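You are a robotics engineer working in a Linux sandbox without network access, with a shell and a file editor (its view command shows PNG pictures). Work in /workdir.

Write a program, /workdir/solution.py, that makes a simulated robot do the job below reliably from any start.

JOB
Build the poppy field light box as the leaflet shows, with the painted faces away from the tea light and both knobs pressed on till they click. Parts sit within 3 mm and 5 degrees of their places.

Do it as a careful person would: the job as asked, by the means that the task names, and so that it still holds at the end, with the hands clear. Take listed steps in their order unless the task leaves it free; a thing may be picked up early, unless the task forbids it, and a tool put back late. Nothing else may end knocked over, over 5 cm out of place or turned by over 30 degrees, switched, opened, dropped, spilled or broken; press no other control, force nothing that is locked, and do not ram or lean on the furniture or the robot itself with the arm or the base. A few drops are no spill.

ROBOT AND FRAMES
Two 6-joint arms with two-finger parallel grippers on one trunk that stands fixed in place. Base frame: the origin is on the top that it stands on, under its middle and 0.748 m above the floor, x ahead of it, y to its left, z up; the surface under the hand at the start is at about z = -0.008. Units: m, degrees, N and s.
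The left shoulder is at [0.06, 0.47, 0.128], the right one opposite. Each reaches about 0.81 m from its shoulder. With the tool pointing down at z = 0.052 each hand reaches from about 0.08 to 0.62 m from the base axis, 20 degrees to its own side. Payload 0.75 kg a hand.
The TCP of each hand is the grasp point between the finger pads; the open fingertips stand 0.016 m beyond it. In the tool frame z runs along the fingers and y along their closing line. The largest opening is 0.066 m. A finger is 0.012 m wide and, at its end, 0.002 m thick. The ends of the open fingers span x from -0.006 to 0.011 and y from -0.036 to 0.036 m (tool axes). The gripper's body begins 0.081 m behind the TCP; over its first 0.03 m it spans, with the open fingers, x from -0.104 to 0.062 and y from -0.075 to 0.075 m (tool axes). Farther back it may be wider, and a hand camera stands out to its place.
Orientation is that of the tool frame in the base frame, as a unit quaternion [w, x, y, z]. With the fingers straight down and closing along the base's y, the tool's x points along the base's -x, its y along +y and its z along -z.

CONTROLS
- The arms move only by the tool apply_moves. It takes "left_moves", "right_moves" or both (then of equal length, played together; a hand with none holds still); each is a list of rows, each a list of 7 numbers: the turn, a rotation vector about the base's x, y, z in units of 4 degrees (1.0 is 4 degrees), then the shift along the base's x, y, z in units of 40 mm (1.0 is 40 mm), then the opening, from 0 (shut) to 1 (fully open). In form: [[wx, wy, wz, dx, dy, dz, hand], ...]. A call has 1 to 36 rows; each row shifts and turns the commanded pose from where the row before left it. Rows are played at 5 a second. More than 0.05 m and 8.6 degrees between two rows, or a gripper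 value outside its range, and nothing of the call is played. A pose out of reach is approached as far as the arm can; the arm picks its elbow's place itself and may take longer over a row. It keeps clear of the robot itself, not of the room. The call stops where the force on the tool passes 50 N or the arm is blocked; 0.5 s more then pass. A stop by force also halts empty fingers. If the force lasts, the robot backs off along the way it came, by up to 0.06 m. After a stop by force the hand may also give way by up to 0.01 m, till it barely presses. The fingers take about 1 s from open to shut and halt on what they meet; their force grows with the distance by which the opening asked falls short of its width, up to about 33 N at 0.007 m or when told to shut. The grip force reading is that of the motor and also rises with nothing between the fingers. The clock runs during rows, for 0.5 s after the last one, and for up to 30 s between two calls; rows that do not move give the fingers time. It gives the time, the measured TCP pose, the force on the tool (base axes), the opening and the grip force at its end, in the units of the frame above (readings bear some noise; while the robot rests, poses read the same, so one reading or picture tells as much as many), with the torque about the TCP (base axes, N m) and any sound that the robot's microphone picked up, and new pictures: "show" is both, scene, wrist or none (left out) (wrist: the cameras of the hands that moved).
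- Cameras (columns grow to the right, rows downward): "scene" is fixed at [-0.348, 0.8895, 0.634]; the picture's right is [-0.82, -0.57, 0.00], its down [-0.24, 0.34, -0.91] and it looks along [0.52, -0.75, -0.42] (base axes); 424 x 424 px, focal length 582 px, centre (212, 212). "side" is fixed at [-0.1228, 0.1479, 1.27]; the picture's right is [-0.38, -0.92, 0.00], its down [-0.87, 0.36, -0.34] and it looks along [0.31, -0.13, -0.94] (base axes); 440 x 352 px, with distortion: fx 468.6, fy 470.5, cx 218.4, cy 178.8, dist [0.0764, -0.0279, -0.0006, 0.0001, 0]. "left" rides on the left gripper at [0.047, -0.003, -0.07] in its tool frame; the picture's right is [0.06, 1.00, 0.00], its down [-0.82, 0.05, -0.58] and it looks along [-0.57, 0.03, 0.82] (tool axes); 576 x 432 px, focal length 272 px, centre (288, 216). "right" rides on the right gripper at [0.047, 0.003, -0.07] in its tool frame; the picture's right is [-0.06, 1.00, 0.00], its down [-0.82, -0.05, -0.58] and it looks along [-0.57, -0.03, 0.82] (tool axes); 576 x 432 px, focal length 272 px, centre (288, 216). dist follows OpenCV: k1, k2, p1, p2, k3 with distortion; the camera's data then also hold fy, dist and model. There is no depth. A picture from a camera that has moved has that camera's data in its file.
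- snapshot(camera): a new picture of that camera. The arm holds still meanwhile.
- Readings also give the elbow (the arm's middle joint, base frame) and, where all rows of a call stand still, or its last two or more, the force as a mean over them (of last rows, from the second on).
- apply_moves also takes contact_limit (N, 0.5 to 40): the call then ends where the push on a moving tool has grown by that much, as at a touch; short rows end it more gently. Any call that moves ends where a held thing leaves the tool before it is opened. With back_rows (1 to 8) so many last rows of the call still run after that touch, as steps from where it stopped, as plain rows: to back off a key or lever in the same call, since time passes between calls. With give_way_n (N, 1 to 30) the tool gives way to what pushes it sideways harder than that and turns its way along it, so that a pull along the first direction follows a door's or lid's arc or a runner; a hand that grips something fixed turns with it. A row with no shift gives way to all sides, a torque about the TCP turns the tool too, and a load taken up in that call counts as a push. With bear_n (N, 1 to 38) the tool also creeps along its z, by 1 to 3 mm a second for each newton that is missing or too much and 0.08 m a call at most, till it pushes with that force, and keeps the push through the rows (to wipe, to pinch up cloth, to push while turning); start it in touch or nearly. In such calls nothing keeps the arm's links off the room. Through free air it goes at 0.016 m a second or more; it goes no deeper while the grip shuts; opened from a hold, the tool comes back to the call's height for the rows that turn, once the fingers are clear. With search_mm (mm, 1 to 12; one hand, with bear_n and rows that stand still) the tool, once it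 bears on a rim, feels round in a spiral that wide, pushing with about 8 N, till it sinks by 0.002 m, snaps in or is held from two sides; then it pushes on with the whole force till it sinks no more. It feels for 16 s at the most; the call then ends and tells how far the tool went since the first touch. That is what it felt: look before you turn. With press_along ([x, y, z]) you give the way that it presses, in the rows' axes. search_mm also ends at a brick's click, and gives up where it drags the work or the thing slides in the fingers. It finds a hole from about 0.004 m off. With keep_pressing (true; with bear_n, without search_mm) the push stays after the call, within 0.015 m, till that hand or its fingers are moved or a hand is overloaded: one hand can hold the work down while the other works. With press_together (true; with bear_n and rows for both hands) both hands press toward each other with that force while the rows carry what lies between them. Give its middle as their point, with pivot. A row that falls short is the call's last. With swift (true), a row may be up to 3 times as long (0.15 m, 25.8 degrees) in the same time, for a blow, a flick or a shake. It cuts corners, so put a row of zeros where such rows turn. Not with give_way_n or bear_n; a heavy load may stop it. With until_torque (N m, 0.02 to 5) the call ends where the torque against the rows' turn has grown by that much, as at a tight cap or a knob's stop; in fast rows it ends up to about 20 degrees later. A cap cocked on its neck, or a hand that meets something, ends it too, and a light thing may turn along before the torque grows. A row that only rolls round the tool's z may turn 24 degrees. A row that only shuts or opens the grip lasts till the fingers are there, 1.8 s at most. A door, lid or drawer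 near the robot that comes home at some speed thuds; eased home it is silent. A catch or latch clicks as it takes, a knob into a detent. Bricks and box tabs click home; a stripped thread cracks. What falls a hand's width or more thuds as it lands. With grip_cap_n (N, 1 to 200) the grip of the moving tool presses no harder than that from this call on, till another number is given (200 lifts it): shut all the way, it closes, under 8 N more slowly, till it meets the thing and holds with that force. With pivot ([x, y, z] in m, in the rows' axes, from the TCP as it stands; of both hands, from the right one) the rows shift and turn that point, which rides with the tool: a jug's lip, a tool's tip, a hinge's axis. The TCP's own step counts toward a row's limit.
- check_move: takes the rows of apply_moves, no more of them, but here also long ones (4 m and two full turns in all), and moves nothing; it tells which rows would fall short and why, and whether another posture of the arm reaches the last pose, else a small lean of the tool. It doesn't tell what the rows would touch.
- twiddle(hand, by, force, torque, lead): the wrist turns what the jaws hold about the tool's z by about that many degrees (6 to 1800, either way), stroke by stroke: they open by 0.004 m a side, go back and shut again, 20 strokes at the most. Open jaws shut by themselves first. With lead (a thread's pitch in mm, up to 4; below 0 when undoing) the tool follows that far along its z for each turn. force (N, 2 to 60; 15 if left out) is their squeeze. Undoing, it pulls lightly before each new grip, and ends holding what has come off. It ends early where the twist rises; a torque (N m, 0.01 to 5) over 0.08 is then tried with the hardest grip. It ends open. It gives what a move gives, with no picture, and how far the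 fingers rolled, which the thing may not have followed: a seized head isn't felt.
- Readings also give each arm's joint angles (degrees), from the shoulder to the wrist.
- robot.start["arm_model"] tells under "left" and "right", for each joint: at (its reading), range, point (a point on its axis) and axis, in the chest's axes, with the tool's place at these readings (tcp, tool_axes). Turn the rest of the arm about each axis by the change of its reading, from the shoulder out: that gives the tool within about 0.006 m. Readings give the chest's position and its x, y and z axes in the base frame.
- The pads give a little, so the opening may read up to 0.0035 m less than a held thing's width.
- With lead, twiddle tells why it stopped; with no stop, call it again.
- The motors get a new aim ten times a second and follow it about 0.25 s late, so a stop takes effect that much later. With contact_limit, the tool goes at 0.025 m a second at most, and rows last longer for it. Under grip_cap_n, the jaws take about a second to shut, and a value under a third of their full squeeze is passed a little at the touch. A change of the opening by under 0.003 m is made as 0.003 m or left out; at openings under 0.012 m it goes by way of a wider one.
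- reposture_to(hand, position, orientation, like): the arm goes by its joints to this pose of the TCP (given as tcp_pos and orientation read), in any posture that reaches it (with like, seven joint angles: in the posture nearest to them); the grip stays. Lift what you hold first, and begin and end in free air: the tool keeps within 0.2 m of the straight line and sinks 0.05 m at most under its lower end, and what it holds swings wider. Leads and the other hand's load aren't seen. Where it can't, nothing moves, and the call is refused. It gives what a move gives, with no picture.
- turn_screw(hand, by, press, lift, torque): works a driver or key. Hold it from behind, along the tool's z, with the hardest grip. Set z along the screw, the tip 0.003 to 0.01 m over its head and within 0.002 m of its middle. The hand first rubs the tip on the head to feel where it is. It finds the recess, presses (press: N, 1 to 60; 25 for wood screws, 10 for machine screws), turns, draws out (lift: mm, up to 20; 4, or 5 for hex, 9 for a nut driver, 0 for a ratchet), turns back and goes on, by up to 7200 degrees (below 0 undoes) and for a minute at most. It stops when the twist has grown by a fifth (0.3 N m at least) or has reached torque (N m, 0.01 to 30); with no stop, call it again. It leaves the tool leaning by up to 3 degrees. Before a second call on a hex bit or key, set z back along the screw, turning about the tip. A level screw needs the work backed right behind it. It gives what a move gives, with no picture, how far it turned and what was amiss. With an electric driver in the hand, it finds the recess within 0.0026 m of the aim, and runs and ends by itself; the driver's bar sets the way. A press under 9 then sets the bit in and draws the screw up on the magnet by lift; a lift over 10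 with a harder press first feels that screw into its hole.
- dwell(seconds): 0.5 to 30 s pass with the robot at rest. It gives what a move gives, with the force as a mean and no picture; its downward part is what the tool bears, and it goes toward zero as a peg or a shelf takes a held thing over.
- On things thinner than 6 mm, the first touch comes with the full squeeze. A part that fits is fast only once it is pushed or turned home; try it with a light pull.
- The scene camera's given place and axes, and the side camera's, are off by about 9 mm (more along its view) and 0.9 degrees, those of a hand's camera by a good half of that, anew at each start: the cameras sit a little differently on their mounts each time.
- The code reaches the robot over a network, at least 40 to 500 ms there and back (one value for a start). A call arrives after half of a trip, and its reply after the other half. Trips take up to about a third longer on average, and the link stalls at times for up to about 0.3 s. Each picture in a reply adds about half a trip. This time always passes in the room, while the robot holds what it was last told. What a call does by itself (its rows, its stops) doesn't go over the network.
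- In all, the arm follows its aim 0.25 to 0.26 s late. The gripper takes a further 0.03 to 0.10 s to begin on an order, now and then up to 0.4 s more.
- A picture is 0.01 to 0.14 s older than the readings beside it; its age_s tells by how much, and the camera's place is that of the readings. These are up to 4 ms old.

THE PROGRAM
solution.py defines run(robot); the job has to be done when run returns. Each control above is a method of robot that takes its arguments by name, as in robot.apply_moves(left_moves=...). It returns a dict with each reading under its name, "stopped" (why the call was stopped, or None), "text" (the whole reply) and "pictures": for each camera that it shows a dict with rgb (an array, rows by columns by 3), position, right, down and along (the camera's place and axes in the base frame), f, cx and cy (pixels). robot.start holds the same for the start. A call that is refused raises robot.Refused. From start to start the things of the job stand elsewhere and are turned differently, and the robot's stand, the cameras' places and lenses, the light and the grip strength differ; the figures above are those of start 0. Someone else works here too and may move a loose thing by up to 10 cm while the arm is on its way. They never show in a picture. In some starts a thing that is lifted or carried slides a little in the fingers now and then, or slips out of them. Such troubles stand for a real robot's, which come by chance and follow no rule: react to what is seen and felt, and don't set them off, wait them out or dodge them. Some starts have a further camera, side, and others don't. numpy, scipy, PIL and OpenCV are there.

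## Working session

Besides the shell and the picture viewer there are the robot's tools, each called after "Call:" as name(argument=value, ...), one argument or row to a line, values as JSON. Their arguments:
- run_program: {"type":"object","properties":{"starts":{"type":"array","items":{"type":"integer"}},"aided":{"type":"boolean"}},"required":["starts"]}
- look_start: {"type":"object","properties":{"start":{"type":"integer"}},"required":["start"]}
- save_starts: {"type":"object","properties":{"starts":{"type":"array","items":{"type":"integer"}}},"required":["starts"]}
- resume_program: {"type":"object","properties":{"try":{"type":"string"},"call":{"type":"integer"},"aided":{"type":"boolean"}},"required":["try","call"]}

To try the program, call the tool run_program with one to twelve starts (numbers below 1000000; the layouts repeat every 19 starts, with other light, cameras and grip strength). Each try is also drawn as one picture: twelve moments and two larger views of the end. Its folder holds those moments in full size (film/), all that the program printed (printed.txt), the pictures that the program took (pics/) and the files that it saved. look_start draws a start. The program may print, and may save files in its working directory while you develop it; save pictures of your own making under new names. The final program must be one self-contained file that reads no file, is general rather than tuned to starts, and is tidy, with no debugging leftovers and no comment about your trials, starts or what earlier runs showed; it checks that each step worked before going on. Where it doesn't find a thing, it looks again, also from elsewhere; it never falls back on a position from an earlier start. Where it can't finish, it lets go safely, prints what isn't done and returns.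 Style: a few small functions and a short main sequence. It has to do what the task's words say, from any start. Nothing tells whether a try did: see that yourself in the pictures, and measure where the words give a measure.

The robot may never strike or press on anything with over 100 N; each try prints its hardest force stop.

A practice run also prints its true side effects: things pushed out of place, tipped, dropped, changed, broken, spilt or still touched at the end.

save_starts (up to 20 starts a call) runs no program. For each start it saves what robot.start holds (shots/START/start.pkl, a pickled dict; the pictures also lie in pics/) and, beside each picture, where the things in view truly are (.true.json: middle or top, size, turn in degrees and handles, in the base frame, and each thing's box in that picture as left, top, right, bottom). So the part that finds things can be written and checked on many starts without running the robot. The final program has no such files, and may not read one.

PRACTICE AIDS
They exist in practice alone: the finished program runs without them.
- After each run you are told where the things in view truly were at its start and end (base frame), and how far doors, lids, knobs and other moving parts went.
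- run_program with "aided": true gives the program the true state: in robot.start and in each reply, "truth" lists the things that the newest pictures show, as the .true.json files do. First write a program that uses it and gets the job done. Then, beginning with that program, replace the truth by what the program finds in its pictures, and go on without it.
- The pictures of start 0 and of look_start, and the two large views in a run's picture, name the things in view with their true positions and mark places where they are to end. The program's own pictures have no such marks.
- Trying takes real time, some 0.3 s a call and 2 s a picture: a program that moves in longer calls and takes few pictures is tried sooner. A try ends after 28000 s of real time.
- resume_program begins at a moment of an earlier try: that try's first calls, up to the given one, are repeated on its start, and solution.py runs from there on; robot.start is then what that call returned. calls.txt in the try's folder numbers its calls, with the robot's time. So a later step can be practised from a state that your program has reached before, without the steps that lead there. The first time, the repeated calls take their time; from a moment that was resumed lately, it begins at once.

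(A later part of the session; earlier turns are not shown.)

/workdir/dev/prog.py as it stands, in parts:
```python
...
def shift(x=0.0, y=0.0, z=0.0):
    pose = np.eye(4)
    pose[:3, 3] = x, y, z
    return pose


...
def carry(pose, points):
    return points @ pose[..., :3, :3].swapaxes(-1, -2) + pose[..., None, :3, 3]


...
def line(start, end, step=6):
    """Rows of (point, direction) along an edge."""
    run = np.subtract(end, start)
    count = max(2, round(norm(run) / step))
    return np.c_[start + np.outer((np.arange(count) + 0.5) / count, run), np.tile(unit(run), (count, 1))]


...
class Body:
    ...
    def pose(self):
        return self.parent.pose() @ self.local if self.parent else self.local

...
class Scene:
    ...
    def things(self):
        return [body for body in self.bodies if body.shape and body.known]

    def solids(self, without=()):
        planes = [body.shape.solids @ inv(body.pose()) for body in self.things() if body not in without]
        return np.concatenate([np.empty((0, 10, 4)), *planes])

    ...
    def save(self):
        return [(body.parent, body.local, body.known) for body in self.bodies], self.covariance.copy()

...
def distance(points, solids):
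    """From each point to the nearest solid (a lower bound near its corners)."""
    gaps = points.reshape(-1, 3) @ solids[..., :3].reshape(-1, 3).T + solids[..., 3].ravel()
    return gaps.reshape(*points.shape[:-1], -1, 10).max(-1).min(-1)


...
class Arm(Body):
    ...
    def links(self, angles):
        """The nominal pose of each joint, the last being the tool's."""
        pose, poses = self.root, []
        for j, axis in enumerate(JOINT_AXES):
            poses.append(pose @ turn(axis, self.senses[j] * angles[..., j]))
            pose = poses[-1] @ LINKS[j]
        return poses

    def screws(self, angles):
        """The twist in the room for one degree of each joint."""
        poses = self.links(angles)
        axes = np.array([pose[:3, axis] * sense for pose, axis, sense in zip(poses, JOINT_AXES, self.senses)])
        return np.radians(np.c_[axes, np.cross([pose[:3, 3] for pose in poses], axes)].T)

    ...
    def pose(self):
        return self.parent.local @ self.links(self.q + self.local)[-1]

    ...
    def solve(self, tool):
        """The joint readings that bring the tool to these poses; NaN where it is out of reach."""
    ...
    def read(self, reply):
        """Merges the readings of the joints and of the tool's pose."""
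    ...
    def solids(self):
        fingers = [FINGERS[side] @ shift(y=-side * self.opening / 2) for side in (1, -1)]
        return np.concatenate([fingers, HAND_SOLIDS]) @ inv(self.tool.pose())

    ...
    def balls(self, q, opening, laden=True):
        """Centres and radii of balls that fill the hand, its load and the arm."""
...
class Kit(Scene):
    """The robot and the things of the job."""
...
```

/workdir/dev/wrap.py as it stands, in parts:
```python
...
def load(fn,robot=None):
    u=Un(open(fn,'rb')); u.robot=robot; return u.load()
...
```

```bash
cd /workdir; grep -v travel runs/012_start5/dev.txt | head -90 | cut -c1-130
```

```text
  ev001 c6 r G36 ok  base [320.8   2.2   0. ] yaw 90.7 tilt 0.0 match 0.92 on table n [486] 3.9s
  ev002 c8 r  ok  base [334.5   8.3   0. ] yaw 86.4 tilt 0.0 match 0.84 on table n [373] 0.2s
  ev003 c11 r  BAD base [334.5   8.3   0. ] yaw 86.4 tilt 0.0 match 0.42 on table n [457] 0.1s
  ev004 c11 r G20 ok  base [319.3  17.    0. ] yaw 85.3 tilt 0.0 match 0.96 on table n [458] 1.9s
  ev005 c13 r  ok  base [331.4  12.9   0. ] yaw 84.4 tilt 0.0 match 0.93 on table n [347] 0.2s
  ev006 c13 r G1 ok  leaflet [490.3  -4.7   0. ] yaw -95.8 tilt 0.0 match 0.76 on table n [106] 0.1s
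  ev007 c15 r G4 BAD parts board [0. 0. 0.] yaw 0.0 tilt 0.0 match 0.62 on None n [90] 0.3s
  ev008 c17 r  ok  base [320.3  22.   -0. ] yaw 85.1 tilt 0.0 match 0.94 on table n [44] 0.1s
  ev009 c17 r G4 BAD parts board [ 0. -0.  0.] yaw -0.0 tilt 0.0 match 0.60 on None n [96] 0.4s
  ev010 c19 r  ok  base [320.6  20.6  -0. ] yaw 85.0 tilt 0.0 match 0.97 on table n [89] 0.1s
  ev011 c19 r G4 BAD parts board [-0. -0.  0.] yaw -0.0 tilt 0.0 match 0.64 on None n [102] 0.2s
  ev012 c21 r  ok  base [331.9   4.1  -0. ] yaw 83.1 tilt 0.0 match 0.91 on table n [396] 0.2s
  ev013 c21 r G4 ok  parts board [ 318.8 -246.7    0. ] yaw -95.8 tilt 0.0 match 0.77 on table n [167] 0.3s
  ev014 c23 r  BAD parts board [ 318.8 -246.7    0. ] yaw -95.8 tilt 0.0 match 0.33 on table n [214] 0.1s
  ev015 c23 r G20 ok  parts board [ 332.2 -272.5    0. ] yaw -96.7 tilt 0.0 match 0.85 on table n [212] 1.2s
  ev016 c23 r  BAD base [335.1  -1.2  -0. ] yaw 82.4 tilt 0.0 match 0.56 on table n [219] 0.1s
  ev017 c23 r G20 ok  base [349.7 -25.1  -0. ] yaw 82.0 tilt 0.0 match 0.94 on table n [296] 1.4s
  ev018 c26 r  BAD parts board [ 332.5 -271.8    0. ] yaw -96.6 tilt 0.0 match 0.61 on table n [183] 0.1s
  ev019 c26 r G20 ok  parts board [ 324.2 -255.     0. ] yaw -95.8 tilt 0.0 match 0.84 on table n [216] 1.1s
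  ev020 c26 r  BAD base [350.6 -23.5   0. ] yaw 82.0 tilt 0.0 match 0.30 on table n [379] 0.1s
  ev021 c26 r G20 BAD base [350.6 -23.5   0. ] yaw 82.0 tilt 0.0 match 0.47 on table n [379] 1.3s
  ev022 c29 l  BAD base [350.6 -23.5   0. ] yaw 82.0 tilt 0.0 match 0.52 on table n [383] 0.2s
  ev023 c29 l G20 ok  base [283.3  13.7  -0. ] yaw 84.6 tilt 0.0 match 0.92 on table n [328] 1.6s
  ev024 c29 l  BAD parts board [ 324.1 -255.1    0. ] yaw -95.8 tilt 0.0 match 0.54 on table n [41] 0.0s
  ev025 c29 l G4 ok  panel rack [294.  220.7   0. ] yaw -92.6 tilt 0.0 match 0.91 on table n [466] 0.4s
  ev026 c31 l  ok  panel rack [286.9 223.6  -0. ] yaw -91.1 tilt 0.0 match 0.93 on table n [588] 0.2s
  ev027 c31 l  ok  base [291.2  17.7  -0. ] yaw 87.2 tilt 0.0 match 0.94 on table n [255] 0.1s
  ev028 c34 l  ok  panel rack [287.2 226.9  -0. ] yaw -90.1 tilt 0.0 match 0.96 on table n [490] 0.2s
  ev029 c34 l  ok  base [295.5  21.4  -0. ] yaw 88.4 tilt 0.0 match 0.84 on table n [251] 0.1s
  ev030 c37 l  ok  base [294.8  20.8  -0. ] yaw 88.3 tilt 0.0 match 0.97 on table n [429] 0.2s
  ev031 c39 l  ok  panel rack [286.1 224.7   0. ] yaw -90.3 tilt 0.0 match 0.97 on table n [150] 0.1s
  ev032 c39 l  ok  base [293.6  19.6  -0. ] yaw 88.2 tilt 0.0 match 0.87 on table n [73] 0.1s
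  ev033 c39 l  ok  panel [  0.1 -71.9   5.9] yaw -0.1 tilt 0.0 match 0.95 on panel rack n [76] 0.0s
  ev034 c39 l  ok  panel [  0.1 -36.    6. ] yaw -0.0 tilt 0.1 match 0.94 on panel rack n [66] 0.0s
  ev035 c39 l  ok  panel [ 0. -0.  6.] yaw 0.0 tilt 0.1 match 0.95 on panel rack n [63] 0.0s
  ev036 c39 l  ok  panel [ 0.1 36.   5.9] yaw 0.0 tilt 0.1 match 0.91 on panel rack n [60] 0.0s
  ev037 c39 l  ok  panel [ 0. 72.  6.] yaw -0.0 tilt 0.1 match 0.95 on panel rack n [59] 0.0s
  ev038 c43 r  ok  base [292.6  14.1  -0. ] yaw 87.6 tilt 0.0 match 0.81 on table n [499] 0.2s
  ev039 c43 r  ok  parts board [ 302.6 -234.2    0. ] yaw -90.9 tilt 0.0 match 0.82 on table n [242] 0.1s
  ev040 c43 r  ok  panel rack [286.5 218.4   0. ] yaw -91.0 tilt 0.0 match 0.83 on table n [174] 0.0s
  ev041 c43 r G54 ok  roof [ 230.8 -233.1    6. ] yaw 89.0 tilt 0.0 match 0.90 on table n [214] 4.3s
  ev042 c43 r G54 ok  side wall [ 367.2 -205.5    6. ] yaw -0.9 tilt 0.0 match 0.77 on table n [117] 3.9s
  ev043 c43 r G54 BAD side wall [0. 0. 0.] yaw 0.0 tilt 0.0 match 0.51 on None n [108] 4.0s
  ev044 c43 r G6 ok  tea light [ 391.4 -291.1    6. ] yaw 0.5 tilt 0.0 match 0.97 on table n [77] 0.3s
  ev045 c43 r G78 ok  knob [ 332.4 -263.7    6. ] yaw 1.3 tilt 0.0 match 0.77 on table n [50] 2.0s
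  ev046 c43 r G78 BAD knob [0. 0. 0.] yaw 0.0 tilt 0.0 match 0.54 on None n [79] 2.0s
  ev047 c46 r  BAD parts board [ 302.5 -234.7    0. ] yaw -91.0 tilt 0.0 match 0.61 on table n [159] 0.2s
  ev048 c46 r G20 ok  parts board [ 318.1 -225.8   -0. ] yaw -91.3 tilt 0.0 match 0.87 on table n [135] 1.0s
  ev049 c46 r G54 ok  side wall [ 386.9 -197.3    6. ] yaw -0.9 tilt 0.0 match 0.89 on table n [66] 4.3s
  ev050 c46 r G78 BAD knob [0. 0. 0.] yaw 0.0 tilt 0.0 match 0.09 on None n [0] 2.5s
  ev051 c48 r  BAD base [292.4  12.2  -0. ] yaw 87.6 tilt 0.0 match 0.56 on table n [139] 0.1s
  ev052 c48 r G20 ok  base [306.3  25.1   0. ] yaw 87.5 tilt 0.0 match 0.95 on table n [144] 1.0s
  ev053 c48 r  ok  parts board [ 316.3 -224.2   -0. ] yaw -91.1 tilt 0.0 match 0.76 on table n [142] 0.0s
  ev054 c48 r G78 ok  knob [ 345.  -253.2    6. ] yaw 0.0 tilt 0.0 match 0.85 on table n [40] 2.4s
base [305.2  22.6  -5.7] yaw 87.5 tilt 0.0 match 0.95
parts board [ 315.7 -224.7   -5.7] yaw -91.1 tilt 0.0 match 0.76
panel rack [286.7 216.9  -5.7] yaw -91.0 tilt 0.0 match 0.83
leaflet [465.4   3.   -5.7] yaw -94.3 tilt 0.0 match 0.76
tea light [ 391.9 -292.1    0.3] yaw 0.5 tilt 0.0 match 0.97
roof [ 231.  -234.8    0.3] yaw 89.0 tilt 0.0 match 0.90
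red panel [214.8 218.1   0.3] yaw -91.0 tilt 0.0 match 0.95
blue panel [250.7 217.5   0.4] yaw -91.0 tilt 0.1 match 0.94
purple panel [286.7 216.9   0.3] yaw -91.0 tilt 0.1 match 0.95
green panel [322.7 216.3   0.3] yaw -91.0 tilt 0.1 match 0.91
yellow panel [358.7 215.7   0.3] yaw -91.0 tilt 0.1 match 0.95
side wall [ 367.5 -206.8    0.3] yaw -0.8 tilt 0.0 match 0.77
side wall [ 384.6 -196.2    0.3] yaw -0.7 tilt 0.0 match 0.89
knob [ 332.7 -264.7    0.3] yaw 1.3 tilt 0.0 match 0.77
knob [ 345.  -253.2    0.3] yaw 0.0 tilt 0.0 match 0.85
[-0.5  -0.42 -0.43  4.02 -0.6   2.08] [ 0.21 -0.18 -0.46 -0.23  0.24  0.23] [0.2  0.85 0.45 0.25 0.3  0.28]
[-0.05 -0.5  -0.81 -2.65 -1.99  4.08] [ 0.2  -0.11 -0.57  0.04  0.2   0.31] [0.2  0.85 0.45 0.25 0.3  0.28]
STEP 0 c49 tea light
PLAN c49 tea light right tilt 0/0 base [ 0. 54. 10.]
  ev055 c51 r  BAD tea light [ 391.9 -292.1    6. ] yaw 0.5 tilt 0.0 match 0.05 on table n [73] 0.2s
  TROUBLE 51 the tea light has moved
  ev056 c53 r  ok  parts board [ 315.7 -225.8   -0. ] yaw -91.2 tilt 0.0 match 0.92 on table n [111] 0.1s
  ev057 c53 r G4 ok  tea light [ 408.2 -282.8    6. ] yaw 1.4 tilt 0.0 match 1.00 on table n [72] 0.2s
PLAN c53 tea light right tilt 0/0 base [ 0. 54. 10.]
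  ev058 c55 r  ok  tea light [ 400.9 -279.8    6. ] yaw 1.4 tilt 0.0 match 0.93 on table n [75] 0.1s
  settle 1.06 in 1
  settle 1.22 in 3
 squeeze c62 0 -> 30.8 F 5.2
 squeeze c63 45 -> 44.8 F 0.1
  TROUBLE 65 the tea light was missed
PLAN c65 tea light right tilt 0/0 base [ 0. 54. 10.]
  ev059 c67 r  ok  tea light [ 400.2 -271.7    6. ] yaw -0.1 tilt 0.0 match 0.92 on table n [74] 0.1s
  settle 0.83 in 1
  settle 0.55 in 3
 squeeze c74 0 -> 36.7 F 4.9
  ev060 c80 l  ok  base [295.3  19.7   0. ] yaw 88.1 tilt 0.0 match 0.69 on table n [430] 0.2s
```

```bash
cd /workdir; grep -E "^(base|leaflet|parts board|panel rack) " runs/012_start7/dev.txt; grep -n -B6 -A3 "! 378" runs/012_start7/dev.txt | cut -c1-150; cd dev; cat > t1.py <<'EOF'
from wrap import *
import glob
for e in (128,129,130):
    body,views,*_=load(f'/workdir/runs/012_start7/ev{e}.pkl'); kit=body.scene; arm=kit.left
    c,r=arm.balls(arm.q[None],66); print(e,arm.q.round(),arm.tool.pose().round(2)[:3])
    for b in kit.things():
        d=distance(c[0],b.shape.solids@inv(b.pose()))-r
        if d.min()<40: print('  ',b.name,d.min().round(1),d.argmin(),carry(inv(arm.tool.pose()),c[0])[d.argmin()].round())
print(dbg.say(kit.leaflet))
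EOF
python t1.py
```

```text
base [228.3  42.7  -9. ] yaw -12.3 tilt 0.0 match 0.96
parts board [ 261.8 -216.1   -9. ] yaw -87.2 tilt 0.0 match 0.83
panel rack [218.7 257.5  -9. ] yaw -88.4 tilt 0.0 match 0.93
leaflet [494.8 -16.8  -9. ] yaw -87.4 tilt 0.0 match 0.82
396-  travel c367 right [  41.   17.   86.    7.   88. -144.] err [-0.1  1.2  0.6 -0.1 -0.5  0.1]
397-  ev128 c368 r  ok  side wall [ 327.9 -183.9    6. ] yaw 2.7 tilt 0.0 match 0.90 on table n [104] 0.1s
398-  settle 1.47 in 2
399-  settle 0.47 in 0
400- squeeze c373 0 -> 13.2 F 31.4
401-  travel c376 right [ 61.  28.  47.   4.  97. -18.] err [-0.1  0.3 -0.4  0.   0.4 -0.1]
402:   ! 378 ['the left wrist leant on something, up to 5 N']
403-  travel c378 left [  38.   49.   47.   46.  104. -110.] err [-0.2  0.8 -1.2 -0.2  0.5  0.6]
404-  ev129 c379 l  ok  base [226.9  42.3  -0. ] yaw -12.4 tilt 0.0 match 0.93 on table n [235] 0.1s
405-  ev130 c379 l  ok  side wall [ 4.1  0.8 94.3] yaw 0.0 tilt 169.8 match 0.96 on right tool n [78] 0.0s
128 [ 39. -15.  97.  -2.  99.   5.] [[ -0.83   0.56   0.01 279.61]
 [  0.56   0.83   0.01 302.08]
 [ -0.     0.02  -1.   272.85]]
129 [  38.   49.   47.   46.  104. -110.] [[  0.56   0.49  -0.67 375.08]
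 [  0.29  -0.87  -0.4   49.05]
 [ -0.78   0.03  -0.63 117.61]]
   blue panel 38.6 0 [ -5. -34.  15.]
   side wall 31.4 12 [ -8. -36.   1.]
130 [  38.   49.   47.   46.  104. -110.] [[  0.56   0.49  -0.67 375.22]
 [  0.29  -0.87  -0.4   49.21]
 [ -0.77   0.03  -0.63 117.41]]
   blue panel 38.7 0 [ -5. -34.  15.]
   side wall 31.6 12 [ -8. -36.   1.]
leaflet [494.5 -17.6  -9.1] yaw -87.4 tilt 0.0 match 0.82
```

```bash
cd /workdir; sed -n '/^STEP 2/,/^STEP 3/p' runs/012_start4/dev.txt | grep -vE "ok  base|settle|measure" | cut -c1-130 | head -70
```

```text
STEP 2 c101 purple panel
PLAN c101 purple panel left tilt 10/10 base [ 0. -5.  8.]
  travel c103 right [ 39. -15.  98.  -6.  97.   1.] err [ 0.  -0.8  0.3 -0.6 -0.1 -0.1]
  travel c104 left [ 60.   2. 103.  -8.  80. -34.] err [ 0.1  0.9 -0.2 -0.1 -0.4 -0.1]
  ev053 c105 l  ok  purple panel [-0.1 -0.9  6.2] yaw -0.0 tilt 0.9 match 0.99 on panel rack n [67] 0.1s
 squeeze c108 0 -> 2.7 F 33.4
  travel c112 left [  72.   37.   31.  -13.  107. -100.] err [ 0.2  0.1  0.3 -0.  -0.2  0.1]
  travel c113 right [  38.   33.   79.   50.   84. -118.] err [-0.1  1.  -0.1 -0.1 -0.2 -0. ]
  ev055 c114 r  ok  purple panel [-17.5  -0.5  99.1] yaw -180.0 tilt 169.7 match 0.96 on left tool n [112] 0.1s
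 lower c117 z29.7 err [ 0.3 -0.2 -1.7] [-0.2  0.1 -0.2]
  ev057 c119 r+l  ok  purple panel [-17.5  -0.4  98.7] yaw -180.0 tilt 169.9 match 0.93 on left tool n [69, 48] 0.1s
 lower c124 z27.7 err [ 1.  -0.6 -0.5] [ 0.1 -0.2  0.1]
 lower c125 z20.0 err [0.8 2.7 3.4] [ 0.6 -0.2 -0.2]
 lower c126 z20.0 err [-4.   1.7  2.1] [0.4 0.  0.4]
 lower c127 z14.0 err [-3.2  0.   1.4] [0.1 0.4 0.3]
 lower c128 z8.3 err [-1.8  1.5  3.5] [0.3 0.3 0.1]
  ev059 c129 r  ok  purple panel [-19.9  -0.3  98.5] yaw -180.0 tilt 168.4 match 0.88 on left tool n [68] 0.0s
 OFFSET c129 purple panel aside 1.7 above 4.8
 lower c132 z29.7 err [-0.1 -0.2  1. ] [-0.2  0.1 -0.1]
  ev061 c134 r+l  ok  purple panel [-19.9  -0.4  98. ] yaw 180.0 tilt 168.4 match 0.95 on left tool n [71, 51] 0.1s
 lower c139 z27.7 err [-0.2  1.5  0.9] [ 0.4 -0.  -0. ]
 lower c140 z20.0 err [-0.1 -0.1 -0.4] [-0.   0.2  0. ]
 lower c141 z20.0 err [-0.8 -1.8  0.3] [-0.2  0.   0.2]
 lower c142 z14.0 err [-1.2  0.3  0.4] [0.1 0.1 0.1]
 lower c143 z8.3 err [ 0.4  0.3 -0.1] [ 0.2  0.  -0.3]
  ev063 c144 r  ok  purple panel [-24.7  -0.4  99.8] yaw 180.0 tilt 168.4 match 0.86 on left tool n [54] 0.0s
 OFFSET c144 purple panel aside 4.9 above -2.9
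 lower c148 z29.7 err [-0.4 -0.   0.5] [-0.2  0.4 -0.1]
  ev065 c150 r+l  ok  purple panel [-19.7  -0.4  98.2] yaw 180.0 tilt 168.4 match 0.97 on left tool n [68, 51] 0.1s
 lower c155 z27.7 err [-1.4  0.5  1.1] [ 0.5  0.5 -0. ]
 lower c156 z20.0 err [ 0.7 -1.5  0.1] [-0.3 -0.  -0.1]
 lower c157 z20.0 err [-1.2 -1.1 -1.1] [-0.3 -0.   0.1]
 lower c158 z14.0 err [-0.5 -1.6 -2. ] [-0.3 -0.   0.2]
 lower c159 z8.3 err [ 0.2 -1.   0.9] [-0.1 -0.   0.1]
  ev067 c160 r  ok  purple panel [-25.2  -0.3 100.7] yaw -180.0 tilt 168.4 match 0.92 on left tool n [55] 0.0s
 OFFSET c160 purple panel aside 5.3 above -2.7
 lower c163 z29.7 err [ 0.5 -0.8 -0.4] [-0.1 -0.1  0. ]
  ev069 c165 r+l  ok  purple panel [-19.8  -0.4  98. ] yaw -180.0 tilt 168.4 match 0.94 on left tool n [68, 52] 0.1s
 lower c170 z27.7 err [-0.9  2.6  2.6] [ 0.3  0.2 -0. ]
 lower c171 z20.0 err [-2.4  1.9  2.1] [0.5 0.2 0.2]
 lower c172 z20.0 err [-7.6 -0.5  0.1] [0.2 0.5 0.9]
 lower c173 z14.0 err [-5.5  0.1  1.5] [0.4 0.2 0.4]
 lower c174 z8.3 err [-6.2  2.6  5.2] [0.8 0.4 0.1]
  ev071 c175 r  ok  purple panel [-27.5  -0.3  96.1] yaw -180.0 tilt 163.3 match 0.82 on left tool n [70] 0.0s
 OFFSET c175 purple panel aside 3.2 above 11.3
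 lower c179 z29.7 err [0.9 0.2 0.6] [ 0.2 -0.1  0.1]
  ev073 c181 r+l  ok  purple panel [-27.6  -0.5  95.5] yaw 180.0 tilt 163.2 match 0.91 on left tool n [72, 52] 0.1s
 lower c186 z27.7 err [-0.3 -1.1 -1.9] [-0.4 -0.2 -0. ]
 lower c187 z20.0 err [-0.3 -0.2  1.2] [-0.1  0.   0.2]
 lower c188 z20.0 err [-1.2 -0.2  1.2] [-0.1  0.2  0.3]
 lower c189 z14.0 err [-0.6 -0.4  1.3] [-0.1  0.4  0.3]
 lower c190 z8.3 err [-0.7 -0.2  1.5] [-0.1  0.3  0. ]
  ev075 c191 r  ok  purple panel [-34.2  -0.4  97.7] yaw -180.0 tilt 162.9 match 0.92 on left tool n [54] 0.0s
 OFFSET c191 purple panel aside 5.0 above -2.6
  TROUBLE 192 the purple panel does not go in
 squeeze c193 0 -> 2.7 F 32.7
  travel c195 left [ 74.  35.  35. -20. 104. -99.] err [-0.1 -0.2  0.3  0.1 -0.3  0.2]
  travel c196 right [  41.   30.   76.   36.   82. -111.] err [-0.1  0.  -0.1 -0.   0.   0.1]
  ev077 c197 r  ok  purple panel [-28.4  -0.5  95.9] yaw -180.0 tilt 163.2 match 0.96 on left tool n [65] 0.0s
 lower c201 z29.7 err [ 0.4  0.  -0. ] [-0.3  0.3 -0. ]
  ev079 c203 r+l  ok  purple panel [-27.8  -0.3  96. ] yaw 180.0 tilt 163.3 match 0.91 on left tool n [75, 53] 0.1s
 lower c208 z27.7 err [-0.  -2.2 -0.6] [-0.7  0.  -0.1]
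 lower c209 z20.0 err [ 0.2 -0.5 -0.2] [-0.   0.   0.1]
 lower c210 z20.0 err [-1.  -1.3 -0.7] [-0.3  0.1  0.1]
 lower c211 z14.0 err [-1.  -2.3  0.1] [-0.4  0.3  0. ]
 lower c212 z8.3 err [-0.7  0.1  2. ] [-0.   0.1 -0.1]
  ev081 c213 r  ok  purple panel [-27.7  -0.3  95.7] yaw 180.0 tilt 163.2 match 0.81 on left tool n [63] 0.0s
 OFFSET c213 purple panel aside 0.7 above 2.4
 squeeze c214 11 -> 10.8 F 0.0
  ev083 c217 r  ok  purple panel [ 0.1 -4.9  7. ] yaw 0.5 tilt 0.6 match 0.77 on base n [78] 0.0s
```

```bash
cd /workdir/dev; cat joints.py; cat > jdata.py <<'EOF'
"""joint aims and readings of every call of some runs"""
from dbg import *
import glob,sys
class R: start=pickle.load(open('/workdir/shots/0/start.pkl','rb'))
def data(run):
    kit=Kit(R()); C=pickle.load(open(run+'/calls.pkl','rb')); D={'left':[],'right':[]}; P={}
    for n,name,kw,o in C:
        for arm in kit.arms:
            s=arm.side; q0=arm.q; aims=None
            if name=='reposture_to' and kw['hand']==s:
                p=shift(*np.multiply(kw['position'],1000)); p[:3,:3]=Rotation.from_quat(np.roll(kw['orientation'],-1)).as_matrix(); P[s]=p
            elif name=='apply_moves' and s+'_moves' in kw and s in P:
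                ps=[P[s]]
                for r in kw[s+'_moves']:
                    p=ps[-1].copy(); p[:3,:3]=Rotation.from_rotvec(np.radians(r[:3])*4).as_matrix()@p[:3,:3]; p[:3,3]+=np.array(r[3:6])*40; ps.append(p)
                P[s]=ps[-1]; aims=arm.solve(np.array(ps))
            arm.read(o)
            if aims is not None:
                if 'bear_n' in kw or o['stopped']: P.pop(s)
                else: D[s].append(dict(n=n,aims=aims,q0=q0,q=arm.q,open=arm.opening,F=o[s+'_finger_force'],force=o[s+'_force']))
    return kit,D
EOF
cat > t1.py <<'EOF'
from jdata import *
kit,D=data('/workdir/runs/012_start4')
for d in D['left']:
    if 112<=d['n']<=143 or 164<d['n']<175: print(d['n'],len(d['aims']),d['q'].round(0),'daim',(d['aims'][-1]-d['aims'][0]).round(2),'dq',(d['q']-d['q0']).round(2),'lag',(d['aims'][-1]-d['q']).round(2))
EOF
python t1.py
```

```text
from wrap import *
import glob
def series(run,s):
    calls=pickle.load(open(run+'/calls.pkl','rb')); kit,_,start=load(glob.glob(run+'/state*.pkl')[0])
    arm=getattr(kit,s); arm.local=np.zeros(6); arm.tool.local=np.eye(4); cmd=None; res=[]
    for n,name,kw,o in calls:
        aims=[]
        if name=='reposture_to' and kw['hand']==s:
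            cmd=shift(*np.multiply(kw['position'],1000)); cmd[:3,:3]=Rotation.from_quat(np.roll(kw['orientation'],-1)).as_matrix(); aims=[cmd.copy()]
        elif name=='apply_moves' and s+'_moves' in kw and cmd is not None:
            for r in kw[s+'_moves']:
                cmd[:3,:3]=Rotation.from_rotvec(np.array(r[:3])*4,degrees=True).as_matrix()@cmd[:3,:3]; cmd[:3,3]+=np.array(r[3:6])*40; aims.append(cmd.copy())
        else: continue
        arm.read(o); res.append((n,arm.solve(np.array(aims)),arm.q,o))
    return arm,res
if __name__=='__main__':
    arm,res=series('/workdir/runs/'+sys.argv[1],sys.argv[2]); a,b=map(int,sys.argv[3:5])
    for (n0,A0,q0,_),(n,A,q,o) in zip(res,res[1:]):
        if a<=n<=b: print(n,len(A),'dAim',' '.join('%5.2f'%v for v in A[-1]-A0[-1]),' dq',' '.join('%5.2f'%v for v in q-q0),' lead',' '.join('%5.2f'%v for v in A[-1]-q))
    print(q)Traceback (most recent call last):
  File "/workdir/dev/t1.py", line 2, in <module>
    kit,D=data('/workdir/runs/012_start4')
          ~~~~^^^^^^^^^^^^^^^^^^^^^^^^^^^^
  File "/workdir/dev/jdata.py", line 17, in data
    arm.read(o)
    ~~~~~~~~^^^
  File "/workdir/dev/prog.py", line 393, in read
    joints = np.delete(reply[self.side + '_joint angles'], 2)
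                       ~~~~~^^^^^^^^^^^^^^^^^^^^^^^^^^^^^
KeyError: 'left_joint angles'
```

```bash
cd /workdir/dev; sed -i "s/            arm.read(o)/            if name!='snapshot': arm.read(o)/" jdata.py; python t1.py | sed 's/  */ /g'
```

```text
112 3 [ 72. 37. 31. -13. 107. -100.] daim [0. 0. 0. 0. 0. 0.] dq [ 0.02 0.15 -0.21 -0.11 0.02 -0.17] lag [ 0.02 -0.21 -1.34 -0. 0.39 -0.22]
115 19 [ 74. 31. 66. -16. 78. -93.] daim [ 1.68 -6.07 36.5 -2.74 -29.53 7.81] dq [ 1.75 -5.8 35.11 -2.48 -28.92 7.51] lag [-0.04 -0.48 0.05 -0.26 -0.22 0.08]
116 3 [ 74. 31. 67. -16. 78. -92.] daim [ 0. -1.34 0. -0.35 -0. 0.22] dq [-0. -0. 0.3 -0.59 -0.39 0.14] lag [-0.04 -1.82 -0.25 -0.01 0.16 0.15]
117 3 [ 74. 31. 67. -16. 78. -92.] daim [ 0. -0.22 0. 0.37 0.01 0.11] dq [ 0. -0.02 -0.03 0.26 0.08 -0.03] lag [-0.04 -2.02 -0.22 0.1 0.09 0.29]
120 3 [ 73. 31. 67. -16. 77. -93.] daim [-0.6 -0.08 0.48 0.26 -0.64 -0.49] dq [-0.52 -0.24 0.78 0.32 -0.78 -0.13] lag [-0.12 -1.86 -0.51 0.03 0.23 -0.08]
121 3 [ 74. 31. 67. -16. 77. -93.] daim [ 0.44 -0.22 -0. 0. -0.21 0. ] dq [ 0.27 -0.03 -0.03 0.01 0.03 -0.05] lag [ 0.05 -2.05 -0.49 0.02 0. -0.02]
122 3 [ 74. 31. 67. -16. 77. -93.] daim [ 0. -0.13 0. 0.08 -0.06 0. ] dq [ 0.04 0.01 -0.01 0.01 -0. 0.01] lag [ 0.01 -2.19 -0.47 0.09 -0.05 -0.03]
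123 3 [ 74. 30. 67. -16. 77. -92.] daim [ 0. -0.16 0. -0. -0. 0. ] dq [ 0.03 -0.33 0.01 -0.02 -0.11 0.06] lag [-0.02 -2.02 -0.48 0.11 0.05 -0.1 ]
124 3 [ 74. 31. 67. -15. 77. -92.] daim [ 0. 1.74 0. 0. 0. -0.03] dq [ 0.01 0.22 -0.01 0.13 0.18 -0. ] lag [-0.03 -0.51 -0.47 -0.02 -0.13 -0.13]
125 5 [ 74. 31. 68. -15. 76. -93.] daim [ 0. 0.51 0.63 -0.3 -0.86 0.6 ] dq [ 0.01 0.31 0.22 0.01 -0.99 -0.01] lag [-0.04 -0.31 -0.05 -0.33 0.01 0.48]
126 4 [ 74. 31. 68. -16. 76. -92.] daim [ 0.46 -0.07 0.11 -0.01 0.25 0.38] dq [-0.05 0.08 0.11 -0.25 0.04 0.6 ] lag [ 0.47 -0.46 -0.05 -0.08 0.22 0.25]
127 5 [ 72. 31. 68. -13. 76. -94.] daim [-2.04 0.51 -0.13 3.2 -0.73 -2.61] dq [-1.53 0.51 0.06 2.69 -0.33 -2.05] lag [-0.04 -0.47 -0.24 0.44 -0.17 -0.3 ]
128 5 [ 72. 32. 68. -13. 75. -94.] daim [ 0. 0.26 0.67 -0.03 -0.94 0.02] dq [-0.04 0.13 0.46 0.12 -0.89 -0.16] lag [ 0.01 -0.34 -0.03 0.29 -0.21 -0.12]
130 6 [ 72. 31. 66. -13. 78. -95.] daim [ 0. -2.33 -3.63 -0.12 3.53 -0.57] dq [ 0. -0.74 -2.34 0.03 2.88 -0.58] lag [ 0.01 -1.93 -1.32 0.14 0.43 -0.11]
131 4 [ 74. 31. 66. -17. 78. -92.] daim [ 2.27 -0.16 1.84 -4.52 -0.54 3.33] dq [ 2.16 0.01 0.5 -4.08 -0.03 2.88] lag [ 0.12 -2.1 0.02 -0.31 -0.08 0.33]
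132 3 [ 74. 31. 66. -17. 78. -92.] daim [ 0. 1.58 0. -0.07 0.7 -0.47] dq [ 0.13 0.01 -0. -0.32 0.4 -0.06] lag [-0.01 -0.53 0.02 -0.05 0.21 -0.08]
135 3 [ 74. 31. 67. -17. 78. -91.] daim [-0.17 -1.72 0.91 0.08 -1.34 0.64] dq [-0. -0.02 0.63 0.21 -0.76 0.4 ] lag [-0.17 -2.23 0.3 -0.18 -0.37 0.17]
136 3 [ 74. 31. 67. -17. 77. -92.] daim [ 0. 1.74 0. -0.25 0. -0.42] dq [ 0.02 0.02 0.5 -0.19 -0.33 -0.23] lag [-0.19 -0.51 -0.2 -0.23 -0.04 -0.02]
137 3 [ 74. 31. 67. -17. 77. -91.] daim [-0. -1.94 0. -0.08 -0.36 0.43] dq [-0.02 -0.09 0.01 -0.1 -0.07 0.32] lag [-0.17 -2.36 -0.21 -0.21 -0.33 0.09]
138 3 [ 74. 30. 67. -17. 77. -91.] daim [ 0. -0.17 0. 0.16 -0. -0.25] dq [-0. -0.32 0.05 -0.02 -0.11 0.04] lag [-0.17 -2.21 -0.26 -0.03 -0.22 -0.2 ]
139 3 [ 74. 30. 67. -17. 77. -92.] daim [ 0. 1.82 -0. 0.06 0. -0.15] dq [-0.1 0.03 -0.05 0.22 -0.2 -0.26] lag [-0.07 -0.42 -0.21 -0.19 -0.02 -0.08]
140 5 [ 74. 31. 68. -17. 76. -91.] daim [ 0.22 0.45 1.3 -0.13 -1.15 0.51] dq [ 0.16 0.48 0.97 -0.34 -0.91 0.53] lag [-0.02 -0.45 0.13 0.02 -0.25 -0.1 ]
141 3 [ 75. 31. 69. -17. 76. -91.] daim [ 0.39 -1.84 0. 0.07 0.59 0.37] dq [ 0.17 -0.18 0.12 0.21 0.33 0.19] lag [ 0.2 -2.11 0. -0.12 0.01 0.08]
142 5 [ 73. 31. 68. -14. 76. -93.] daim [-2.07 2.24 -1.07 3.06 -1.12 -2.45] dq [-1.8 0.58 -0.3 3. -0.8 -2.25] lag [-0.07 -0.45 -0.77 -0.06 -0.32 -0.12]
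143 4 [ 73. 31. 69. -14. 74. -93.] daim [-0.14 0.26 1.74 -0.04 -0.94 0. ] dq [-0.01 0. 1.2 0.05 -1.41 -0.13] lag [-0.2 -0.19 -0.22 -0.14 0.16 0.01]
166 3 [ 74. 31. 67. -17. 78. -92.] daim [ 0.68 0.15 1.41 -0.6 -0.85 1.04] dq [ 0.61 0.01 0.43 -0.28 -0.66 0.81] lag [ 0.02 -0.27 -0.24 -0.17 -0.13 0.01]
167 3 [ 74. 31. 67. -17. 78. -92.] daim [-0. 0.38 0. 0. 0.56 0. ] dq [0.01 0.31 0.38 0.05 0.1 0.1 ] lag [ 0.01 -0.2 -0.62 -0.22 0.33 -0.09]
168 3 [ 74. 31. 67. -17. 78. -92.] daim [ 0. -1.87 -0. 0. -0.75 -0.19] dq [-0.02 0.01 -0.02 -0.05 -0.23 -0.2 ] lag [ 0.03 -2.08 -0.6 -0.17 -0.19 -0.07]
169 3 [ 74. 31. 67. -17. 78. -92.] daim [ 0. -0.11 0. 0.35 -0.08 0.21] dq [ 0.01 -0.05 0.01 0.29 -0.01 0.03] lag [ 0.02 -2.14 -0.61 -0.11 -0.26 0.1 ]
170 3 [ 74. 31. 66. -17. 78. -92.] daim [ 0. -0. -0.69 -0.37 0. 0.05] dq [-0.04 -0.02 -0.61 -0.3 0.03 -0.04] lag [ 0.06 -2.12 -0.69 -0.18 -0.29 0.19]
171 6 [ 74. 31. 68. -17. 76. -91.] daim [ 0. 1.99 2.13 0.21 -1.43 0.36] dq [-0.16 -0.08 1.71 -0.08 -1.81 0.49] lag [ 0.22 -0.05 -0.27 0.12 0.08 0.06]
172 4 [ 74. 31. 68. -18. 76. -91.] daim [ 0.32 -0.04 0.1 0.01 0.61 0.37] dq [-0.08 0.03 0.33 -0.3 0.09 0.71] lag [ 0.62 -0.12 -0.49 0.43 0.6 -0.28]
173 4 [ 72. 31. 68. -14. 75. -93.] daim [-2. 0.46 -0.61 3.06 -1.13 -2.49] dq [-1.74 0.29 -0.07 3.38 -0.66 -2.71] lag [ 0.35 0.06 -1.03 0.1 0.13 -0.06]
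174 5 [ 72. 31. 68. -14. 75. -93.] daim [ 0.06 0.26 1.18 -0.03 -0.94 0.28] dq [-0.1 0.21 0.07 -0.19 -0.72 -0.19] lag [ 0.52 0.1 0.07 0.26 -0.08 0.41]
```

```bash
cd /workdir/dev; cat > t1.py <<'EOF'
from jdata import *
def feats(arm,q):
    P=arm.links(q); S=arm.screws(q)*180/np.pi
    pts=[carry(P[1],np.array([[30,0,150.]]))[0],carry(P[2],np.array([[0,0,150.]]))[0],carry(P[5],np.array([[-20,0,-120.]]))[0]]
    T=np.array([[ (np.cross(S[:3,j],p)+S[3:,j])[2]*(j<=lim) for j in range(6)] for p,lim in zip(pts,(1,2,5))])
    return (T*np.array([.8,.7,1.0])[:,None]).sum(0)/100
for run in ('012_start4','012_start7','012_start0'):
  kit,D=data('/workdir/runs/'+run)
  for arm in kit.arms:
    out=''
    for j in range(6):
        A=[];b=[];sm=[]
        for d in D[arm.side]:
            a=d['aims'][:,j]; dq=d['q'][j]-d['q0'][j]; w=np.sign(dq)
            if abs(dq)<.35 or w*(a[-1]-a[0])<.35 or (w*(a-a[-1])).max()>.02: continue
            if d['F']>3 and len(a)<8 and len(a)>3: continue
            g=feats(arm,d['q'])[j]; A.append([1,w,g,w*abs(g)]); b.append(a[-1]-d['q'][j]); sm.append(len(a)<=3)
        A=np.array(A); b=np.array(b); sm=np.array(sm); x=np.linalg.lstsq(np.vstack([A,np.eye(4)*.3]),np.r_[b,0,0,0,0],rcond=None)[0]; r=b-A@x
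        x2=np.linalg.lstsq(A[:,:2],b,rcond=None)[0]; r2=b-A[:,:2]@x2
        out+=f'\n   j{j} n{len(b)} {x.round(2)} sd {r.std():.2f} small {r[sm].std():.2f} big {r[~sm].std():.2f} | const {x2.round(2)} sd {r2.std():.2f} g {A[:,2].min():.1f}..{A[:,2].max():.1f}'
    print(run,arm.side,out)
EOF
python t1.py 2>/dev/null| sed 's/  */ /g'
```

```text
012_start4 left 
 j0 n50 [-0.15 0.17 0. 0. ] sd 0.13 small 0.10 big 0.14 | const [-0.15 0.17] sd 0.13 g 0.0..0.0
 j1 n55 [-0.2 -0.11 0.13 0.12] sd 0.21 small 0.30 big 0.20 | const [-0.94 0.59] sd 0.40 g -8.9..-3.8
 j2 n76 [ 0.26 1.42 0.18 -0.25] sd 0.34 small 0.36 big 0.33 | const [-0.45 0.43] sd 0.35 g -4.3..-3.6
 j3 n40 [0.02 0.13 0.16 0.2 ] sd 0.17 small 0.17 big 0.17 | const [0.04 0.18] sd 0.19 g -0.6..0.6
 j4 n82 [ 0.05 0.14 -0.06 0.16] sd 0.25 small 0.18 big 0.27 | const [0.05 0.15] sd 0.25 g -0.3..0.2
 j5 n58 [-0. 0.12 -0.06 -0.06] sd 0.19 small 0.18 big 0.19 | const [-0. 0.12] sd 0.19 g -0.0..0.0
012_start4 right 
 j0 n49 [0.03 0.16 0. 0. ] sd 0.11 small 0.00 big 0.11 | const [0.03 0.16] sd 0.11 g 0.0..0.0
 j1 n69 [0.17 0.29 0.19 0.06] sd 0.20 small 0.08 big 0.21 | const [-1.01 0.53] sd 0.43 g -9.6..-3.8
 j2 n74 [ 0.35 -0.32 0.11 0.14] sd 0.37 small 0.46 big 0.35 | const [-0.09 0.24] sd 0.38 g -4.4..-3.0
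 j3 n57 [ 0.03 0.14 0.44 -0.01] sd 0.15 small 0.11 big 0.16 | const [0.03 0.18] sd 0.19 g -0.5..0.7
 j4 n70 [-0.14 0.12 0.35 -0.04] sd 0.29 small 0.39 big 0.26 | const [-0.15 0.1 ] sd 0.30 g -0.3..0.3
 j5 n66 [ 0.09 0.2 -0.71 -0.36] sd 0.25 small 0.25 big 0.25 | const [0.08 0.19] sd 0.25 g -0.0..0.0
012_start7 left 
 j0 n67 [0.04 0.15 0. 0. ] sd 0.12 small nan big 0.12 | const [0.04 0.15] sd 0.12 g 0.0..0.0
 j1 n75 [0.11 0.24 0.2 0.08] sd 0.29 small 0.23 big 0.29 | const [-0.95 0.49] sd 0.46 g -9.3..-3.7
 j2 n90 [ 2.42 -2.29 0.61 0.66] sd 0.54 small 0.56 big 0.53 | const [-0.01 0.35] sd 0.58 g -4.3..-3.3
 j3 n53 [-0.01 0.13 0.5 0.18] sd 0.14 small 0.14 big 0.14 | const [0.03 0.23] sd 0.21 g -0.6..0.7
 j4 n97 [-0.22 0.17 -0.26 -0.12] sd 0.32 small 0.31 big 0.31 | const [-0.23 0.15] sd 0.32 g -0.3..0.5
 j5 n70 [ 0.16 0.23 0.39 -0.02] sd 0.24 small 0.11 big 0.24 | const [0.17 0.23] sd 0.25 g -0.0..0.0
012_start7 right 
 j0 n58 [-0.07 0.18 0. 0. ] sd 0.14 small 0.05 big 0.14 | const [-0.07 0.18] sd 0.14 g 0.0..0.0
 j1 n83 [-0.01 -0. 0.16 0.1 ] sd 0.16 small 0.16 big 0.16 | const [-0.97 0.57] sd 0.41 g -9.3..-3.6
 j2 n90 [-0.23 0.75 0.14 -0.07] sd 0.37 small 0.31 big 0.36 | const [-0.76 0.5 ] sd 0.38 g -4.4..-2.7
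 j3 n63 [-0.03 0.12 0.18 0.18] sd 0.15 small 0.17 big 0.15 | const [0. 0.18] sd 0.17 g -0.5..0.7
 j4 n96 [0.29 0.15 0.26 0.2 ] sd 0.28 small 0.23 big 0.29 | const [0.27 0.18] sd 0.29 g -0.4..0.5
 j5 n76 [0.11 0.14 0.14 0.15] sd 0.24 small 0.28 big 0.22 | const [0.11 0.14] sd 0.24 g -0.0..0.0
012_start0 left 
 j0 n31 [0.12 0.16 0. 0. ] sd 0.14 small nan big 0.14 | const [0.12 0.16] sd 0.14 g 0.0..0.0
 j1 n56 [-0.21 0.15 0.13 0.08] sd 0.14 small 0.14 big 0.13 | const [-0.97 0.62] sd 0.33 g -8.8..-3.0
 j2 n65 [ 0.04 0.56 0.09 -0.04] sd 0.21 small 0.24 big 0.20 | const [-0.33 0.39] sd 0.21 g -4.2..-3.3
 j3 n34 [-0.11 0.05 0.24 0.41] sd 0.13 small 0.12 big 0.13 | const [-0.11 0.12] sd 0.16 g -0.4..0.6
 j4 n67 [-0.04 0.25 0.28 -0.32] sd 0.21 small 0.26 big 0.19 | const [-0.08 0.19] sd 0.21 g -0.2..0.4
 j5 n47 [ 0.09 0.14 0.21 -0.1 ] sd 0.19 small 0.17 big 0.19 | const [0.09 0.14] sd 0.19 g -0.1..0.0
012_start0 right 
 j0 n33 [-0.16 0.19 0. 0. ] sd 0.13 small 0.00 big 0.13 | const [-0.16 0.19] sd 0.13 g 0.0..0.0
 j1 n33 [-0.01 0.08 0.16 0.09] sd 0.12 small 0.00 big 0.13 | const [-0.89 0.5 ] sd 0.36 g -9.3..-3.7
 j2 n35 [-0.13 -0. 0.08 0.1 ] sd 0.19 small 0.00 big 0.20 | const [-0.45 0.4 ] sd 0.20 g -4.3..-3.2
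 j3 n30 [0.04 0.17 0.28 0.05] sd 0.12 small 0.00 big 0.13 | const [0.04 0.21] sd 0.16 g -0.4..0.7
 j4 n38 [0.05 0.23 0.57 0.1 ] sd 0.19 small 0.15 big 0.20 | const [0.03 0.2 ] sd 0.22 g -0.3..0.3
 j5 n35 [-0.17 0.19 -0.27 0.05] sd 0.21 small 0.14 big 0.21 | const [-0.17 0.19] sd 0.21 g -0.0..0.0
```

```bash
cd /workdir/dev; cat >> t1.py <<'EOF'
EOF
cat > t2.py <<'EOF'
from jdata import *
exec(open('t1.py').read().split('for run')[0])
from PIL import Image,ImageDraw
im=Image.new('RGB',(1500,960),'white'); dr=ImageDraw.Draw(im)
kit,D=data('/workdir/runs/012_start7'); arm=kit.left
for j in range(6):
    y0=80+160*j; dr.line([(0,y0),(1500,y0)],fill='grey')
    for i,d in enumerate(D['left'][:150]):
        a=d['aims'][:,j]; dq=d['q'][j]-d['q0'][j]; g=feats(arm,d['q'])[j]*(j==1)
        lag=a[-1]-d['q'][j]-.17*g; x=5+i*10; y=y0-lag*50
        col='red' if dq>.25 else 'blue' if dq<-.25 else 'grey'; r=4 if abs(dq)>3 else 2
        dr.ellipse([x-r,y-r,x+r,y+r],fill=col if abs(a[-1]-a[0])>.02 else None,outline=col)
im.save('m.png')
EOF
python t2.py 2>/dev/null
```

```text
(no output)
```

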